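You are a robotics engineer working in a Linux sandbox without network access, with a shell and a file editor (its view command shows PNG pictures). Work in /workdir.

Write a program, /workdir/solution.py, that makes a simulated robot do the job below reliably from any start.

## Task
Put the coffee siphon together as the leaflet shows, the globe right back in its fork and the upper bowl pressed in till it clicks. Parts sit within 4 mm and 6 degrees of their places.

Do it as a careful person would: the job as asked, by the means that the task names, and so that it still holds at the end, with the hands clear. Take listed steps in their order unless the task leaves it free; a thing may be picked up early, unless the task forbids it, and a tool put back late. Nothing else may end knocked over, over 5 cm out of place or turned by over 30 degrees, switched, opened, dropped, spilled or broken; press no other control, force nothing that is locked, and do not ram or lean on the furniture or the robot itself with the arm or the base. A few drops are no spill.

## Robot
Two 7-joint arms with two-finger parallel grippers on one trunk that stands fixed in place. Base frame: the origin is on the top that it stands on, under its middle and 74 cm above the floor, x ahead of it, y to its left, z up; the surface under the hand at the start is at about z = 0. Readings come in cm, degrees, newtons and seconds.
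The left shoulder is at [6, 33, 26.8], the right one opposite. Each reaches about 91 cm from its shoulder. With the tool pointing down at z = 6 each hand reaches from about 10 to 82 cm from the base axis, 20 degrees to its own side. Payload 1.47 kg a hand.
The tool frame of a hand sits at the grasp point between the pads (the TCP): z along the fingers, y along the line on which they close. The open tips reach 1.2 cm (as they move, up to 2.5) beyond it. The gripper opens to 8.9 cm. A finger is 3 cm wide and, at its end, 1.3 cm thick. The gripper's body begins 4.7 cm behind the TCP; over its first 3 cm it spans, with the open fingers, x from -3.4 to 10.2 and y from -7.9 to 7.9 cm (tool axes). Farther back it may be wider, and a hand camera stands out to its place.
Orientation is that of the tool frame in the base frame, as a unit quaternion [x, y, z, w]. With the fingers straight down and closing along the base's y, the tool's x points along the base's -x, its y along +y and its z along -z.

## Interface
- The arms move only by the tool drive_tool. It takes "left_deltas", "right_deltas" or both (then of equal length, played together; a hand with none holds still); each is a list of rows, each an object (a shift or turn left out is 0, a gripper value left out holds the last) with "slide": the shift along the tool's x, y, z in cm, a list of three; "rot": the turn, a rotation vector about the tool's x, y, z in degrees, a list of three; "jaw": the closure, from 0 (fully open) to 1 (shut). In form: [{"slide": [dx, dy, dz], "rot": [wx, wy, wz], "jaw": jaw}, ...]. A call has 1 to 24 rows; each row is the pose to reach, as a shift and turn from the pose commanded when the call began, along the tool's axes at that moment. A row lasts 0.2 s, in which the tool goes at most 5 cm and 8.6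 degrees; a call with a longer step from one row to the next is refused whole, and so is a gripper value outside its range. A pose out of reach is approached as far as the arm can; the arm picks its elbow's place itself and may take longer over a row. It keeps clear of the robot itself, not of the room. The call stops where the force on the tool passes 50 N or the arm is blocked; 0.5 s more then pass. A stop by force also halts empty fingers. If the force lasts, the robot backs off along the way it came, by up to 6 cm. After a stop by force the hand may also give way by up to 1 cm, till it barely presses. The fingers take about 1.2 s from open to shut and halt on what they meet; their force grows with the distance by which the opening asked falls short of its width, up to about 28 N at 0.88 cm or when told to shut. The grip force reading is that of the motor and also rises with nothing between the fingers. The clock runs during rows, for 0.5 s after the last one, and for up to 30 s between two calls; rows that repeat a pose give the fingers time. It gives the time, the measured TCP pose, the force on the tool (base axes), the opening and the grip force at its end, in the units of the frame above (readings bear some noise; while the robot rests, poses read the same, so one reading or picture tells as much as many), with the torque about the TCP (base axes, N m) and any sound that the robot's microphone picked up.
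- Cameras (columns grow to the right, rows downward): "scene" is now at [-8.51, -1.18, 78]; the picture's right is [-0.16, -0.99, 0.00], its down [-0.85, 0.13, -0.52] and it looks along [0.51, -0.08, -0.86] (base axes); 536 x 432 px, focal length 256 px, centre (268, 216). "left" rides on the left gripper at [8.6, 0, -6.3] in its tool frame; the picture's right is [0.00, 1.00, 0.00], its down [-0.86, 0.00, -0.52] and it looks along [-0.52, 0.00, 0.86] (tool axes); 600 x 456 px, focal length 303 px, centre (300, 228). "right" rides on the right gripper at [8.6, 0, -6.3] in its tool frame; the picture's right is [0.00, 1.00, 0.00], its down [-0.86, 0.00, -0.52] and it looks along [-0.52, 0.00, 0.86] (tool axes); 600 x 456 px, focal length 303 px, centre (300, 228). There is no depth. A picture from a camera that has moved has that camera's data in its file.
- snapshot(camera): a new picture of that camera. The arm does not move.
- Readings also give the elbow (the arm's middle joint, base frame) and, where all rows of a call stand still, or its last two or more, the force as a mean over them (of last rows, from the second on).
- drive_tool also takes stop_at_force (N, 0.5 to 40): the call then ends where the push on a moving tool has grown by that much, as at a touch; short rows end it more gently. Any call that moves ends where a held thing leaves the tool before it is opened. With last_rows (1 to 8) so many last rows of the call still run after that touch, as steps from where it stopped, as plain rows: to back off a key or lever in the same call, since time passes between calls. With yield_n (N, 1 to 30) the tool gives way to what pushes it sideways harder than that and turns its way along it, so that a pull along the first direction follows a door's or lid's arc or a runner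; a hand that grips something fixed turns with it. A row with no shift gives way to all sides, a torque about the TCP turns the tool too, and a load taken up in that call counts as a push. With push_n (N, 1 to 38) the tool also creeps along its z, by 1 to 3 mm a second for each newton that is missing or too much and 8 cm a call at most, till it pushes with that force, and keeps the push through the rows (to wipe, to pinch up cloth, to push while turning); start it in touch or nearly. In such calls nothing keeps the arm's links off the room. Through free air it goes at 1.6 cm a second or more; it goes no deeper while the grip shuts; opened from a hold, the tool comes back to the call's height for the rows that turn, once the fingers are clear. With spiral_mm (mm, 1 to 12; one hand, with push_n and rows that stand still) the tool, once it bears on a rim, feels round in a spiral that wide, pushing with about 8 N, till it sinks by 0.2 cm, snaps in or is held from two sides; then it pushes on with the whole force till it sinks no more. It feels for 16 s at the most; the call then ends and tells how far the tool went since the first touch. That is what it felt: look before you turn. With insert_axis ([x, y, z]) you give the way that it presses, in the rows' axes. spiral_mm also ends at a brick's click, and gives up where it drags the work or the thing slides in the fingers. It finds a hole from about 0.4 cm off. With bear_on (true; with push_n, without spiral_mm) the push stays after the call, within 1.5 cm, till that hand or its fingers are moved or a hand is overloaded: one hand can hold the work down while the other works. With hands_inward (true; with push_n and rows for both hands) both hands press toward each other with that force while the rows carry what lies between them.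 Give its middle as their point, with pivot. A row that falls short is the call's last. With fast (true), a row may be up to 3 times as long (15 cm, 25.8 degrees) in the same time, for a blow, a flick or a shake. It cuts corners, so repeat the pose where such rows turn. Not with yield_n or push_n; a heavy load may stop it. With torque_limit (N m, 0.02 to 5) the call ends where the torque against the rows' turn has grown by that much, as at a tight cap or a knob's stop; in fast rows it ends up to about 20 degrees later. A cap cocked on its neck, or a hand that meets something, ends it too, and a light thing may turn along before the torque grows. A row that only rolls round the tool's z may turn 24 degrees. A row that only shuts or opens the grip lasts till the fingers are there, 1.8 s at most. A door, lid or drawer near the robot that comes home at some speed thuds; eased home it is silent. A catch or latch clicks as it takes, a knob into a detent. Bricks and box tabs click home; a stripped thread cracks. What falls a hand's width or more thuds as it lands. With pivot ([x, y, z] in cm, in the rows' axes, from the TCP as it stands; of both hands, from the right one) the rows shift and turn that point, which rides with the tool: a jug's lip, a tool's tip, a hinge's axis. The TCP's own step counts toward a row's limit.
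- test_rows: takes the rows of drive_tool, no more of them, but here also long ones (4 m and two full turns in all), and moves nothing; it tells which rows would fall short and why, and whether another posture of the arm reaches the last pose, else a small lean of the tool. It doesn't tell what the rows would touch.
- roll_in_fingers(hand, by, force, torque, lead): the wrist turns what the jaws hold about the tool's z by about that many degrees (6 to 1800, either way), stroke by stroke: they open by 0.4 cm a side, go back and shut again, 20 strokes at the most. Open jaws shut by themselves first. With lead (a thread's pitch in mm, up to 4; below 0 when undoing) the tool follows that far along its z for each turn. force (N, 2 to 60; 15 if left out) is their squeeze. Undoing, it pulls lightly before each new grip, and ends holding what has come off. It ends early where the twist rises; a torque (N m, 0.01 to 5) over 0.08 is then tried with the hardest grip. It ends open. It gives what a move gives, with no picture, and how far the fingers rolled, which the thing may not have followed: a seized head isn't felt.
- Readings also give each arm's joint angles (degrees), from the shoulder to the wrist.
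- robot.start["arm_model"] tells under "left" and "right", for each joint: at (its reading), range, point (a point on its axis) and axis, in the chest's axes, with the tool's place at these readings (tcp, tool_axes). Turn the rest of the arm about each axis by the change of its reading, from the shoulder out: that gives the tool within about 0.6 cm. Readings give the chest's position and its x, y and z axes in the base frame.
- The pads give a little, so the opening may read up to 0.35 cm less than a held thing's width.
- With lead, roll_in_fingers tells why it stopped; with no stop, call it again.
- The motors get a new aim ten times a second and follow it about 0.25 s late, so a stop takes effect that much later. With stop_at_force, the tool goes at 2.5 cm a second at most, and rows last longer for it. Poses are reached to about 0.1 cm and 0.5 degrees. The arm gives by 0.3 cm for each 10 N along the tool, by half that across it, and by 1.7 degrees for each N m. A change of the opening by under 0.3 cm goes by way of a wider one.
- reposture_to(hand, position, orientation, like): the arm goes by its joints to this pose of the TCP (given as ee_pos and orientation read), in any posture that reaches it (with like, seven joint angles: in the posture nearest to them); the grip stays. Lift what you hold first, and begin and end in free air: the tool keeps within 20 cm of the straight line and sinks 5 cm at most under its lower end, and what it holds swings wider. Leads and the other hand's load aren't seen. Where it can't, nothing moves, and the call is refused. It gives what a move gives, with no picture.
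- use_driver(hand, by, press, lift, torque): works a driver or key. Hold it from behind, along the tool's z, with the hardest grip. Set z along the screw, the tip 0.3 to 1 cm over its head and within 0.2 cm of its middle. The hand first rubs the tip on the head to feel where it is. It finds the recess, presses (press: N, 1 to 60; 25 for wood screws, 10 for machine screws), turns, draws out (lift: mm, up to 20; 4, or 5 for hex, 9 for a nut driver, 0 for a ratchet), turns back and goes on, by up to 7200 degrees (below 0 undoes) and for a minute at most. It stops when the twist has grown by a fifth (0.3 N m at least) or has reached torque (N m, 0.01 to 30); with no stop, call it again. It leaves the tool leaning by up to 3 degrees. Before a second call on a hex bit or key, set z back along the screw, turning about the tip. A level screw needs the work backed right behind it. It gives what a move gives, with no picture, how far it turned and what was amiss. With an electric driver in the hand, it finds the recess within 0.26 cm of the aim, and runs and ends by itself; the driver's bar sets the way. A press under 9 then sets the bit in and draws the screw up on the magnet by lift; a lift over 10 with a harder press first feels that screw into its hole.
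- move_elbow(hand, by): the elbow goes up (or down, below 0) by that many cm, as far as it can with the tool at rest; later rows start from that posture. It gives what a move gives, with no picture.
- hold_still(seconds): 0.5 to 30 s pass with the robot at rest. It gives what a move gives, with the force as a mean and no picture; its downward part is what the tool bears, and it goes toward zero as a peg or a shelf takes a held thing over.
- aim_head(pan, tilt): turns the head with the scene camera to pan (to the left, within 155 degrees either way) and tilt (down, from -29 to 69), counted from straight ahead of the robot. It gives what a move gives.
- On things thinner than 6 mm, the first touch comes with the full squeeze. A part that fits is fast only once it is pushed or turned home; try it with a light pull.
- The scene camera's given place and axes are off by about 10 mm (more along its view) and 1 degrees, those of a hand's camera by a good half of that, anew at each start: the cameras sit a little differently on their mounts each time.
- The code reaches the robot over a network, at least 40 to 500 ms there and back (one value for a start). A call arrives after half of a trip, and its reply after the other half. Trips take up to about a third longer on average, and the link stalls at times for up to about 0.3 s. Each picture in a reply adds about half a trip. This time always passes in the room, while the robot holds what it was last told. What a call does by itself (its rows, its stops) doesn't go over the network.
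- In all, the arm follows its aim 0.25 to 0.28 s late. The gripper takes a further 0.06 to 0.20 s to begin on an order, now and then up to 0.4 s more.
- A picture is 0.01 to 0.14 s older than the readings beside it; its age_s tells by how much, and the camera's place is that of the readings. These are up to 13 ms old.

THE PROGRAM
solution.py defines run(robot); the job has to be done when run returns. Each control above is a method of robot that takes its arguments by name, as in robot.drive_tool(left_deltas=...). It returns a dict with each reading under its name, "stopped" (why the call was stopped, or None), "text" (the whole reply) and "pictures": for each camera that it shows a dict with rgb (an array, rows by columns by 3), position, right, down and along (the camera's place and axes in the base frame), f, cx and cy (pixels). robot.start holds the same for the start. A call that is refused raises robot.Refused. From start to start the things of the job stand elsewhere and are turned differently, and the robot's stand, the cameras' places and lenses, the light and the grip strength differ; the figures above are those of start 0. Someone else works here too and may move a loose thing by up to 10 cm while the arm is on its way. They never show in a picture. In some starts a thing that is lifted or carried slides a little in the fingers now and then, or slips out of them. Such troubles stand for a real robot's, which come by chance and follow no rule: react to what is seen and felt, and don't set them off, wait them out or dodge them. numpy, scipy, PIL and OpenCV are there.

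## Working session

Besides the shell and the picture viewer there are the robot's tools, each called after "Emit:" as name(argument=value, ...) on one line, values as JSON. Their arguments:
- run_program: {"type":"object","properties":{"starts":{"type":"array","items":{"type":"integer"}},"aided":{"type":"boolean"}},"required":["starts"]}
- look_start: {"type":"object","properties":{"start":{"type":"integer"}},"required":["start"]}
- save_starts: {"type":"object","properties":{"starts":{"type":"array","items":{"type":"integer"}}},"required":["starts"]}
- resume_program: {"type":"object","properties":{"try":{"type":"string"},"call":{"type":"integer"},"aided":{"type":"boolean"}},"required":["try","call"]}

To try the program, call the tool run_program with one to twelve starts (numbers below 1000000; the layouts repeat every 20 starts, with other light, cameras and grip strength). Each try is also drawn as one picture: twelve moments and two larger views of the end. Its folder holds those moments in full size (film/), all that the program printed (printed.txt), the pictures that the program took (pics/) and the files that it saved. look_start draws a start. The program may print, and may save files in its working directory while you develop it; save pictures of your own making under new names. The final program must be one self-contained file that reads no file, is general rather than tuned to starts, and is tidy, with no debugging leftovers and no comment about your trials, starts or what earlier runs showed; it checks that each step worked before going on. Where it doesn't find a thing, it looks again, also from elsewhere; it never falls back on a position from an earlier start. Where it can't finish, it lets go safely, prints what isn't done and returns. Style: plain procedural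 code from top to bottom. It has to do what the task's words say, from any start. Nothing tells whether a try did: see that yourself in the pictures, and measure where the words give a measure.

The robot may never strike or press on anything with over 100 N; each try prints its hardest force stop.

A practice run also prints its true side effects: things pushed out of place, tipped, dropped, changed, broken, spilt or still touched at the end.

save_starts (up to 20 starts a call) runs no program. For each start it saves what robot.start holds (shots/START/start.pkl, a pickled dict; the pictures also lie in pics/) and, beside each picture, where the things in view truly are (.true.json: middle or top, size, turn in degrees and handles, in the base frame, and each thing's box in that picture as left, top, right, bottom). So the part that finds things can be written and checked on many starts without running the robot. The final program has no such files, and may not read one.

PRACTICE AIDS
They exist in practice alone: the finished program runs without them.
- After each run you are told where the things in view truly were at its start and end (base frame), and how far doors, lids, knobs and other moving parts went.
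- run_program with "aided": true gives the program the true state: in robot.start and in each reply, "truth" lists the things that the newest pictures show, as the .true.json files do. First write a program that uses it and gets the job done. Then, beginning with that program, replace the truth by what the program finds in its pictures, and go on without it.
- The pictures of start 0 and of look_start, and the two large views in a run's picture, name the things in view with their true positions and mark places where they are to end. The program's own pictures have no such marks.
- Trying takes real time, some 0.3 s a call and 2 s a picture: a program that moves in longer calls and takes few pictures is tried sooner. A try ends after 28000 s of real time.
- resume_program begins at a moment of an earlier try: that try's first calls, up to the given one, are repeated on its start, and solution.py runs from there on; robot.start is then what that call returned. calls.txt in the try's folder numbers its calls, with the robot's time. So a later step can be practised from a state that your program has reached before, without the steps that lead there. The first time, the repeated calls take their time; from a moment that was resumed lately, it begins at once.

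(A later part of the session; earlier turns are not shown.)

Emit:
run_program(starts=[30,31,32,34,35,37,38,39], aided=true)

```text
start 30: the program ran to its end; ended at 53 s after 36 calls; force stops 0; side effects: none; picture: runs/010_start30/film.png
truly, at the start (base frame, cm): siphon stand middle [56.5, -8.7, 8.9], turned -136.0 degrees; spirit burner middle [42.1, 11.4, 2.3], turned 39.0 degrees; glass globe middle [47.2, -29.5, 5.6], turned -42.0 degrees; filter rod middle [23.9, -7.1, 12.1], turned 153.0 degrees; siphon lid middle [33.7, 2.7, 1.6], turned -75.0 degrees; upper bowl middle [44.8, -17.2, 2.5], turned 59.0 degrees; wooden bowl rest middle [27.9, -9.2, 5.2], turned 153.0 degrees; leaflet middle [40.5, -50.5, 13.3], turned 129.0 degrees
truly, at the end (base frame, cm): siphon stand middle [56.5, -8.7, 8.9], turned -136.0 degrees; spirit burner middle [42.1, 11.4, 2.3], turned 39.0 degrees; glass globe middle [47.2, -29.5, 5.6], turned -42.0 degrees; filter rod middle [23.9, -7.1, 12.1], turned 153.0 degrees; siphon lid middle [33.7, 2.7, 1.6], turned -75.0 degrees; upper bowl middle [44.8, -17.2, 2.5], turned 59.0 degrees; leaflet middle [40.5, -50.5, 13.3], turned 129.0 degrees

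start 31: the program ran to its end; ended at 52 s after 36 calls; force stops 0; side effects: none; picture: runs/010_start31/film.png
truly, at the start (base frame, cm): siphon stand middle [42.1, 8.8, 8.9], turned 26.0 degrees; spirit burner middle [64.4, -16.5, 2.3], turned -27.0 degrees; glass globe middle [48.7, -15.8, 5.6], turned 1.0 degrees; filter rod middle [25.4, 2.0, 12.1], turned 142.0 degrees; siphon lid middle [60.9, -7.1, 1.6], turned -104.0 degrees; upper bowl middle [20.8, -6.9, 2.5], turned -132.0 degrees; wooden bowl rest middle [28.9, -0.8, 5.2], turned 142.0 degrees
truly, at the end (base frame, cm): siphon stand middle [42.1, 8.8, 8.9], turned 26.0 degrees; spirit burner middle [64.4, -16.5, 2.3], turned -27.0 degrees; glass globe middle [48.7, -15.8, 5.6], turned 1.0 degrees; filter rod middle [25.4, 2.0, 12.1], turned 142.0 degrees; siphon lid middle [60.9, -7.1, 1.6], turned -104.0 degrees; upper bowl middle [20.8, -6.9, 2.5], turned -132.0 degrees; leaflet middle [41.3, -56.1, 13.3], turned 149.0 degrees

start 32: the program ran to its end; ended at 55 s after 37 calls; force stops 0; side effects: none; picture: runs/010_start32/film.png
truly, at the start (base frame, cm): siphon stand middle [33.4, -21.8, 8.9], turned -149.0 degrees; spirit burner middle [47.1, -6.5, 2.3], turned 84.0 degrees; glass globe middle [55.0, -21.1, 5.6], turned 36.0 degrees; filter rod middle [16.1, 3.9, 12.1], turned 134.0 degrees; siphon lid middle [21.9, 15.2, 1.6], turned -50.0 degrees; upper bowl middle [46.3, 6.2, 2.5], turned -161.0 degrees; wooden bowl rest middle [19.2, 0.6, 5.2], turned 134.0 degrees; leaflet middle [34.8, -53.9, 13.3], turned 140.0 degrees
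truly, at the end (base frame, cm): siphon stand middle [33.4, -21.8, 8.9], turned -149.0 degrees; spirit burner middle [47.1, -6.5, 2.3], turned 84.0 degrees; glass globe middle [55.0, -21.1, 5.6], turned 36.0 degrees; filter rod middle [16.1, 3.9, 12.1], turned 134.0 degrees; siphon lid middle [21.9, 15.2, 1.6], turned -50.0 degrees; upper bowl middle [46.3, 6.2, 2.5], turned -161.0 degrees; leaflet middle [34.8, -53.9, 13.3], turned 140.0 degrees

start 34: the program ran to its end; ended at 51 s after 36 calls; force stops 0; side effects: none; picture: runs/010_start34/film.png
truly, at the start (base frame, cm): siphon stand middle [38.2, -11.3, 8.9], turned 135.0 degrees; spirit burner middle [54.3, -28.7, 2.3], turned 43.0 degrees; glass globe middle [39.0, -29.6, 5.6], turned 142.0 degrees; filter rod middle [24.3, 15.4, 12.1], turned 143.0 degrees; siphon lid middle [47.9, 3.8, 1.6], turned 123.0 degrees; upper bowl middle [34.6, 4.1, 2.5], turned 144.0 degrees; leaflet middle [34.5, -54.6, 13.3], turned 138.0 degrees; wooden bowl rest middle [28.0, 12.7, 5.2], turned 143.0 degrees
truly, at the end (base frame, cm): siphon stand middle [38.2, -11.3, 8.9], turned 135.0 degrees; spirit burner middle [54.3, -28.7, 2.3], turned 43.0 degrees; glass globe middle [39.0, -29.6, 5.6], turned 142.0 degrees; filter rod middle [24.3, 15.4, 12.1], turned 143.0 degrees; siphon lid middle [47.9, 3.8, 1.6], turned 123.0 degrees; upper bowl middle [34.6, 4.1, 2.5], turned 144.0 degrees; leaflet middle [34.5, -54.6, 13.3], turned 138.0 degrees

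start 35: the program ran to its end; ended at 52 s after 36 calls; force stops 0; side effects: none; picture: runs/010_start35/film.png
truly, at the start (base frame, cm): siphon stand middle [37.8, -18.3, 8.9], turned -43.0 degrees; spirit burner middle [48.2, -6.1, 2.3], turned -35.0 degrees; glass globe middle [57.6, -25.4, 5.6], turned 170.0 degrees; filter rod middle [15.9, 1.4, 12.1], turned 131.0 degrees; siphon lid middle [36.4, 10.9, 1.6], turned -97.0 degrees; upper bowl middle [13.9, -7.9, 2.8], turned 123.0 degrees; leaflet middle [36.5, -52.8, 13.3], turned 132.0 degrees; wooden bowl rest middle [18.9, -2.0, 5.2], turned 131.0 degrees
truly, at the end (base frame, cm): siphon stand middle [37.8, -18.3, 8.9], turned -43.0 degrees; spirit burner middle [48.2, -6.1, 2.3], turned -35.0 degrees; glass globe middle [57.6, -25.4, 5.6], turned 170.0 degrees; filter rod middle [15.9, 1.4, 12.1], turned 131.0 degrees; siphon lid middle [36.4, 10.9, 1.6], turned -97.0 degrees; upper bowl middle [13.9, -7.9, 2.8], turned 123.0 degrees; leaflet middle [36.5, -52.8, 13.3], turned 132.0 degrees

start 37: the program ran to its end; ended at 51 s after 39 calls; force stops 0; side effects: none; picture: runs/010_start37/film.png
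truly, at the start (base frame, cm): siphon stand middle [33.0, -18.0, 8.9], turned 169.0 degrees; spirit burner middle [60.4, -25.8, 2.3], turned -74.0 degrees; glass globe middle [47.7, -30.3, 5.6], turned -61.0 degrees; filter rod middle [16.1, 4.3, 12.1], turned 149.0 degrees; siphon lid middle [43.4, 5.0, 1.6], turned -141.0 degrees; upper bowl middle [52.3, 0.5, 2.5], turned 12.0 degrees; leaflet middle [38.4, -56.5, 13.3], turned 134.0 degrees; wooden bowl rest middle [19.9, 2.0, 5.2], turned 149.0 degrees
truly, at the end (base frame, cm): siphon stand middle [33.0, -18.0, 8.9], turned 169.0 degrees; spirit burner middle [60.4, -25.8, 2.3], turned -74.0 degrees; glass globe middle [47.7, -30.3, 5.6], turned -61.0 degrees; filter rod middle [16.1, 4.3, 12.1], turned 149.0 degrees; siphon lid middle [43.4, 5.0, 1.6], turned -141.0 degrees; upper bowl middle [52.3, 0.5, 2.5], turned 12.0 degrees; leaflet middle [38.4, -56.5, 13.3], turned 134.0 degrees

start 38: the program ran to its end; ended at 51 s after 37 calls; force stops 0; side effects: none; picture: runs/010_start38/film.png
truly, at the start (base frame, cm): siphon stand middle [22.7, 9.6, 8.9], turned 34.0 degrees; spirit burner middle [13.0, 1.7, 2.3], turned -144.0 degrees; glass globe middle [20.1, -15.3, 5.6], turned -129.0 degrees; filter rod middle [43.5, 22.1, 12.1], turned 24.0 degrees; siphon lid middle [43.7, 2.3, 1.6], turned -148.0 degrees; upper bowl middle [54.7, 3.2, 2.5], turned 122.0 degrees; wooden bowl rest middle [39.5, 20.2, 5.2], turned 24.0 degrees
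truly, at the end (base frame, cm): siphon stand middle [22.7, 9.6, 8.9], turned 34.0 degrees; spirit burner middle [13.0, 1.7, 2.3], turned -144.0 degrees; glass globe middle [20.1, -15.3, 5.6], turned -129.0 degrees; filter rod middle [43.5, 22.1, 12.1], turned 24.0 degrees; siphon lid middle [43.7, 2.3, 1.6], turned -148.0 degrees; upper bowl middle [54.7, 3.2, 2.5], turned 122.0 degrees

start 39: the program ran to its end; ended at 65 s after 35 calls; force stops 0; side effects: none; picture: runs/010_start39/film.png
truly, at the start (base frame, cm): siphon stand middle [44.2, -15.3, 8.9], turned -50.0 degrees; spirit burner middle [57.0, -1.8, 2.3], turned -104.0 degrees; glass globe middle [55.5, -26.6, 5.6], turned 135.0 degrees; filter rod middle [25.8, 8.9, 12.1], turned 122.0 degrees; siphon lid middle [31.3, 19.7, 1.6], turned 152.0 degrees; upper bowl middle [37.9, 0.0, 2.5], turned 120.0 degrees; wooden bowl rest middle [28.3, 5.1, 5.2], turned 122.0 degrees
truly, at the end (base frame, cm): siphon stand middle [44.2, -15.3, 8.9], turned -50.0 degrees; spirit burner middle [57.0, -1.8, 2.3], turned -104.0 degrees; glass globe middle [55.5, -26.6, 5.6], turned 135.0 degrees; filter rod middle [25.8, 8.9, 12.1], turned 122.0 degrees; siphon lid middle [31.3, 19.7, 1.6], turned 152.0 degrees; upper bowl middle [37.9, 0.0, 2.5], turned 120.0 degrees
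```

```bash
cd /workdir; ls; wc -l src/* dev/*; cat src/a_geom.py src/b_shapes.py
```

```text
dev
pics
runs
shots
solution.py
src
start0
tab.py
  194 src/a_geom.py
   43 src/b_shapes.py
  266 src/c_robot.py
  153 src/d_fit.py
   88 src/e_move.py
   47 dev/base.py
   39 dev/dims_out.txt
   39 dev/dims_src.txt
   16 dev/e1.py
   35 dev/e2.py
   22 dev/e2lib.py
   20 dev/e3.py
   18 dev/kin.py
   28 dev/load.py
   22 dev/meas.py
   14 dev/mont.py
   14 dev/ortho.py
   39 dev/r_data.py
   64 dev/t_dims.py
   13 dev/t_fit.py
   14 dev/t_pp.py
   12 dev/truth.py
 1200 total
"""Assemble a coffee siphon: burner, globe, upper bowl, filter rod, lid.

Lengths are in cm, angles in degrees, forces in N. Poses are 4 x 4 matrices in the base frame.
"""
import cv2
import numpy as np
from scipy.ndimage import map_coordinates
from scipy.spatial import ConvexHull
from scipy.spatial.transform import Rotation

HANDS = ("left", "right")
UP = np.array([0.0, 0.0, 1.0])

# What is known at the moment: the robot's readings, the things' poses, the cameras' errors.
state = {}


class Trouble(Exception):
    """A step did not go as planned."""


# ---------------------------------------------------------------- poses

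def unit(v):
    v = np.asarray(v, float)
    return v / np.maximum(np.linalg.norm(v, axis=-1, keepdims=True), 1e-9)


def shift(x=0.0, y=0.0, z=0.0):
    T = np.eye(4)
    T[:3, 3] = x, y, z
    return T


def turn(x=0.0, y=0.0, z=0.0):
    T = np.eye(4)
    T[:3, :3] = Rotation.from_rotvec([x, y, z], degrees=True).as_matrix()
    return T


def inverse(T):
    return np.linalg.inv(T)


def apply(T, points):
    return points @ np.swapaxes(T[..., :3, :3], -1, -2) + T[..., None, :3, 3]


def from_twist(d):
    return shift(*d[:3]) @ turn(*d[3:])


def to_twist(T):
    return np.r_[T[:3, 3], Rotation.from_matrix(T[:3, :3]).as_rotvec(degrees=True)]


def angle_between(a, b):
    return np.degrees(np.arccos(np.clip(np.sum(unit(a) * unit(b), -1), -1, 1)))


def polyline(poses, step, angle):
    """The poses with as many put in between as keep the steps within the given sizes."""
    out = [poses[0]]
    for a, b in zip(poses, poses[1:]):
        d = to_twist(inverse(a) @ b)
        n = max(1, int(np.ceil(max(np.linalg.norm(d[:3]) / step, np.linalg.norm(d[3:]) / angle) - 1e-6)))
        out += [a @ from_twist(d * k / n) for k in range(1, n + 1)]
    return np.array(out)


# ---------------------------------------------------------------- shapes

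def distance_field(outline):
    """Signed distance to a flat outline: a grid, the place of its first cell and the cells' size."""
    low, high = outline.min(0) - 8, outline.max(0) + 8
    cell = (high - low).max() / 700
    size = ((high - low) / cell).astype(int)
    inside = np.zeros((size[1], size[0]), np.uint8)
    cv2.fillPoly(inside, [np.round((outline - low) / cell * 16).astype(np.int32)], 1, shift=4)
    out, into = (cv2.distanceTransform(m, cv2.DIST_L2, cv2.DIST_MASK_PRECISE) for m in (1 - inside, inside))
    return (out - np.maximum(into - 1, 0)) * cell, low, cell


def sides(outline):
    """Start, span and outward normal of each side of a counter-clockwise outline."""
    span = np.roll(outline, -1, 0) - outline
    return outline, span, unit(span[:, ::-1] * [1, -1])


def spread(length, gap=0.35):
    n = max(1, int(round(length / gap)))
    return (np.arange(n) + 0.5) / n


def lathe(profile, at=np.eye(4), tone=0, glass=False):
    """A turned part from its (radius, height) profile.

    Each row of its edges is a point, the edge's direction and the normals of the two faces.
    tone: -1 if darker than what is mostly behind it, 1 if brighter, else 0.
    """
    start, span, normal = sides(np.array(profile, float))

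    def revolve(v, a):
        return np.stack([v[0] * np.cos(a), v[0] * np.sin(a), v[1] + 0 * a], 1)

    edges = []
    facets, half = np.arange(48) * np.pi / 24, np.pi / 48
    for i, (p, d, n) in enumerate(zip(start, span, normal)):
        if p[0] > 0 and normal[i - 1] @ d < 0:
            a = spread(max(2 * np.pi * p[0], 8)) * 2 * np.pi
            edges.append(np.stack([revolve(p, a), revolve((1, 0), a + np.pi / 2),
                                   revolve(normal[i - 1], a), revolve(n, a)], 1))
        if max(p[0], p[0] + d[0]) > 0 and abs(d[1]) > 0.12:
            for t in spread(np.linalg.norm(d)):
                edges.append(np.stack([revolve(p + t * d, facets), revolve(unit(d), facets),
                                       revolve(n, facets - half), revolve(n, facets + half)], 1))
    whole = np.r_[start, start[::-1] * [-1, 1]] if start[0, 0] == 0 else start
    return {"field": distance_field(whole), "heights": None, "edges": np.concatenate(edges),
            "at": at, "tone": tone, "glass": glass}


def prism(outline, low, high, at=np.eye(4), tone=0):
    """A flat part from its outline and the heights of its two faces."""
    start, span, normal = sides(np.array(outline, float))
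    edges = []
    for i, (p, d, n) in enumerate(zip(start, span, normal)):
        for z, face in ((low, -UP), (high, UP)):
            edges += [[[*(p + t * d), z], [*unit(d), 0], [*n, 0], face] for t in spread(np.linalg.norm(d))]
        if normal[i - 1] @ d < 0:
            edges += [[[*p, low + t * (high - low)], UP, [*normal[i - 1], 0], [*n, 0]]
                      for t in spread(high - low)]
    return {"field": distance_field(start), "heights": (low, high), "edges": np.array(edges, float),
            "at": at, "tone": tone, "glass": False}


def block(x0, x1, y0, y1, z0, z1, **rest):
    return prism([(x0, y0), (x1, y0), (x1, y1), (x0, y1)], z0, z1, **rest)


def arc(x, y, radius, first, last, n=7):
    return [(x + radius * np.cos(a), y + radius * np.sin(a)) for a in np.radians(np.linspace(first, last, n))]


def mirrored(half):
    return half + [(x, -y) for x, y in half[::-1] if abs(y) > 1e-6]


def shape(*parts):
    edges = []
    for part in parts:
        e = part["edges"] @ part["at"][:3, :3].T
        e[:, 0] += part["at"][:3, 3]
        edges.append(e)
        part["from"] = inverse(part["at"])
    counts = [len(e) for e in edges]
    edges = np.concatenate(edges)
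    return {"parts": parts, "edges": edges, "box": (edges[:, 0].min(0), edges[:, 0].max(0)),
            "tone": np.repeat([p["tone"] for p in parts], counts),
            "glass": np.repeat([p["glass"] for p in parts], counts)}


def shape_distance(name, points, opaque_only=False):
    """Signed distance from points, given in a thing's own frame, to its surface."""
    best = np.full(len(points), 99.0)
    for part in SHAPES[name]["parts"]:
        if opaque_only and part["glass"]:
            continue
        x, y, z = apply(part["from"], points).T
        (grid, low, cell), heights = part["field"], part["heights"]
        u, v = (x, y) if heights else (np.hypot(x, y), z)
        u, v = (u - low[0]) / cell + 0.5, (v - low[1]) / cell + 0.5
        col, row = np.clip(u, 0, grid.shape[1] - 1), np.clip(v, 0, grid.shape[0] - 1)
        d = grid[row.astype(int), col.astype(int)] + np.maximum(abs(u - col), abs(v - row)) * cell
        if heights:
            h = np.maximum(heights[0] - z, z - heights[1])
            d = np.where((d > 0) & (h > 0), np.hypot(d, h), np.maximum(d, h))
        best = np.minimum(best, d)
    return best


def distance(things, points, reach=6.0, opaque_only=False):
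    """Distance from each point to the nearest of the things; beyond reach it may be too small."""
    best = np.full(len(points), 99.0)
    for name, T in things.items():
        local = apply(inverse(T), points)
        low, high = SHAPES[name]["box"]
        d = np.linalg.norm(np.maximum(np.maximum(low - local, local - high), 0), axis=1)
        near = d < np.minimum(reach, np.maximum(best, 1e-3))
        if near.any():
            d[near] = shape_distance(name, local[near], opaque_only)
        best = np.minimum(best, d)
    return best


# The stand's frame lies under its ring, with x out of the fork; the bowl's at the tip of its tube.
BASE_TOP, RING_TOP, FORK_TOP, COLLAR_LOW, GLOBE_TOP = 1.4, 1.95, 16.5, 9.7, 11.2
BOWL_SEAT, BOWL_RIM, REST_TOP, LID_SEAT = 9.65, 19.5, 10.4, 0.6
ROD_SEAT, ROD_TOP = 4.5, 12.3
ROD_IN_REST = shift(4.5, 0, REST_TOP - ROD_SEAT)
BOARD = shift(9.63, 0, 0.58) @ turn(y=-30)

SHAPES = {
    "stand": shape(
        prism(mirrored(arc(4.15, 3.22, 3.05, 0, 95) + arc(-8.15, 2.14, 3.05, 95, 180)), 0, BASE_TOP, tone=-1),
        lathe([(2.7, BASE_TOP), (3.1, BASE_TOP), (3.1, 1.85), (3, RING_TOP), (2.8, RING_TOP), (2.7, 1.85)], tone=1),
        lathe([(0, BASE_TOP), (0.56, BASE_TOP), (0.56, 4.5), (0.85, 4.5), (1.3, 6), (1.3, 13), (0.88, 15), (0.56, 15),
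               (0.56, 16.8), (0.85, 16.95), (0.85, 17.4), (0.65, 17.7), (0, 17.7)], shift(-8.2)),
        prism(mirrored(arc(0, 0, 1.97, 180, 90) + [(2.65, 1.97), (3.4, 2.3), (3.4, 3), (-1.8, 3), (-4.2, 1.1),
                                                   (-9.45, 1.1)]), FORK_TOP - 0.6, FORK_TOP)),
    "burner": shape(
        lathe([(0, 0), (2.4, 0), (2.5, 0.1), (2.5, 2.55), (1.2, 3.45), (1.2, 3.7), (0.6, 3.7), (0.6, 4.15),
               (0.4, 4.15), (0.4, 4.6), (0, 4.6)])),
    "globe": shape(
        lathe([(1.65, COLLAR_LOW), (2.46, COLLAR_LOW), (2.46, GLOBE_TOP), (1.65, GLOBE_TOP)], tone=-1),
        lathe([(0, 0)] + arc(0, 3.8, 3.88, -77, 63, 14) + [(1.76, COLLAR_LOW), (0, COLLAR_LOW)], glass=True)),
    "bowl": shape(
        lathe([(0, 7.75), (1.3, 7.75), (1.55, 8.35), (1.58, BOWL_SEAT), (2.08, BOWL_SEAT), (2.08, 10.2), (0, 10.2)],
              tone=-1),
        lathe([(0, 0), (0.58, 0), (0.58, 7.75), (0, 7.75)], glass=True),
        lathe([(0, 10.2), (1.2, 10.2), (2.58, 11.25), (2.92, 12.6), (2.92, BOWL_RIM), (0, BOWL_RIM)], glass=True)),
    "rod": shape(
        lathe([(0, 0), (0.3, 0), (0.3, ROD_SEAT), (0.85, 4.7), (1.03, 5.3), (0.72, 6.3), (0.43, 6.8), (0.45, 10),
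               (0.67, 10.6), (0.65, 12.1), (0.5, ROD_TOP), (0, ROD_TOP)])),
    "lid": shape(
        lathe([(0, 0), (2.6, 0), (2.6, LID_SEAT), (3.08, LID_SEAT), (3.08, 1), (0.75, 1.3), (0.75, 1.7),
               (0.9, 1.85), (0.88, 2.95), (0.75, 3.1), (0, 3.1)], tone=-1)),
    "rest": shape(
        block(-7.6, 7.6, -4, 4, 0, 0.6), block(-7, -6, -3.2, 3.2, 0.6, 8.65), block(6, 7, -3.2, 3.2, 0.6, 8.65),
        block(-7, 7, -3.2, 3.2, 8.65, REST_TOP)),
    "leaflet": shape(
        block(-0.2, 0, -21, 21, 0, 30, at=BOARD), block(-9.65, 9.65, -21, 21, 0, 0.5),
        *[prism([(-8.5, 0.5), (9, 0.5), (-2.5, 20)], y - 0.15, y + 0.15, at=turn(x=90)) for y in (-14, 14)]),
    "unseen": shape(
        prism(mirrored([(100, 90), (-30, 90), (-30, 34)] + arc(6, 33, 16, 175, -175, 16) + [(-30, 32)]), 0, 27)),
}
```

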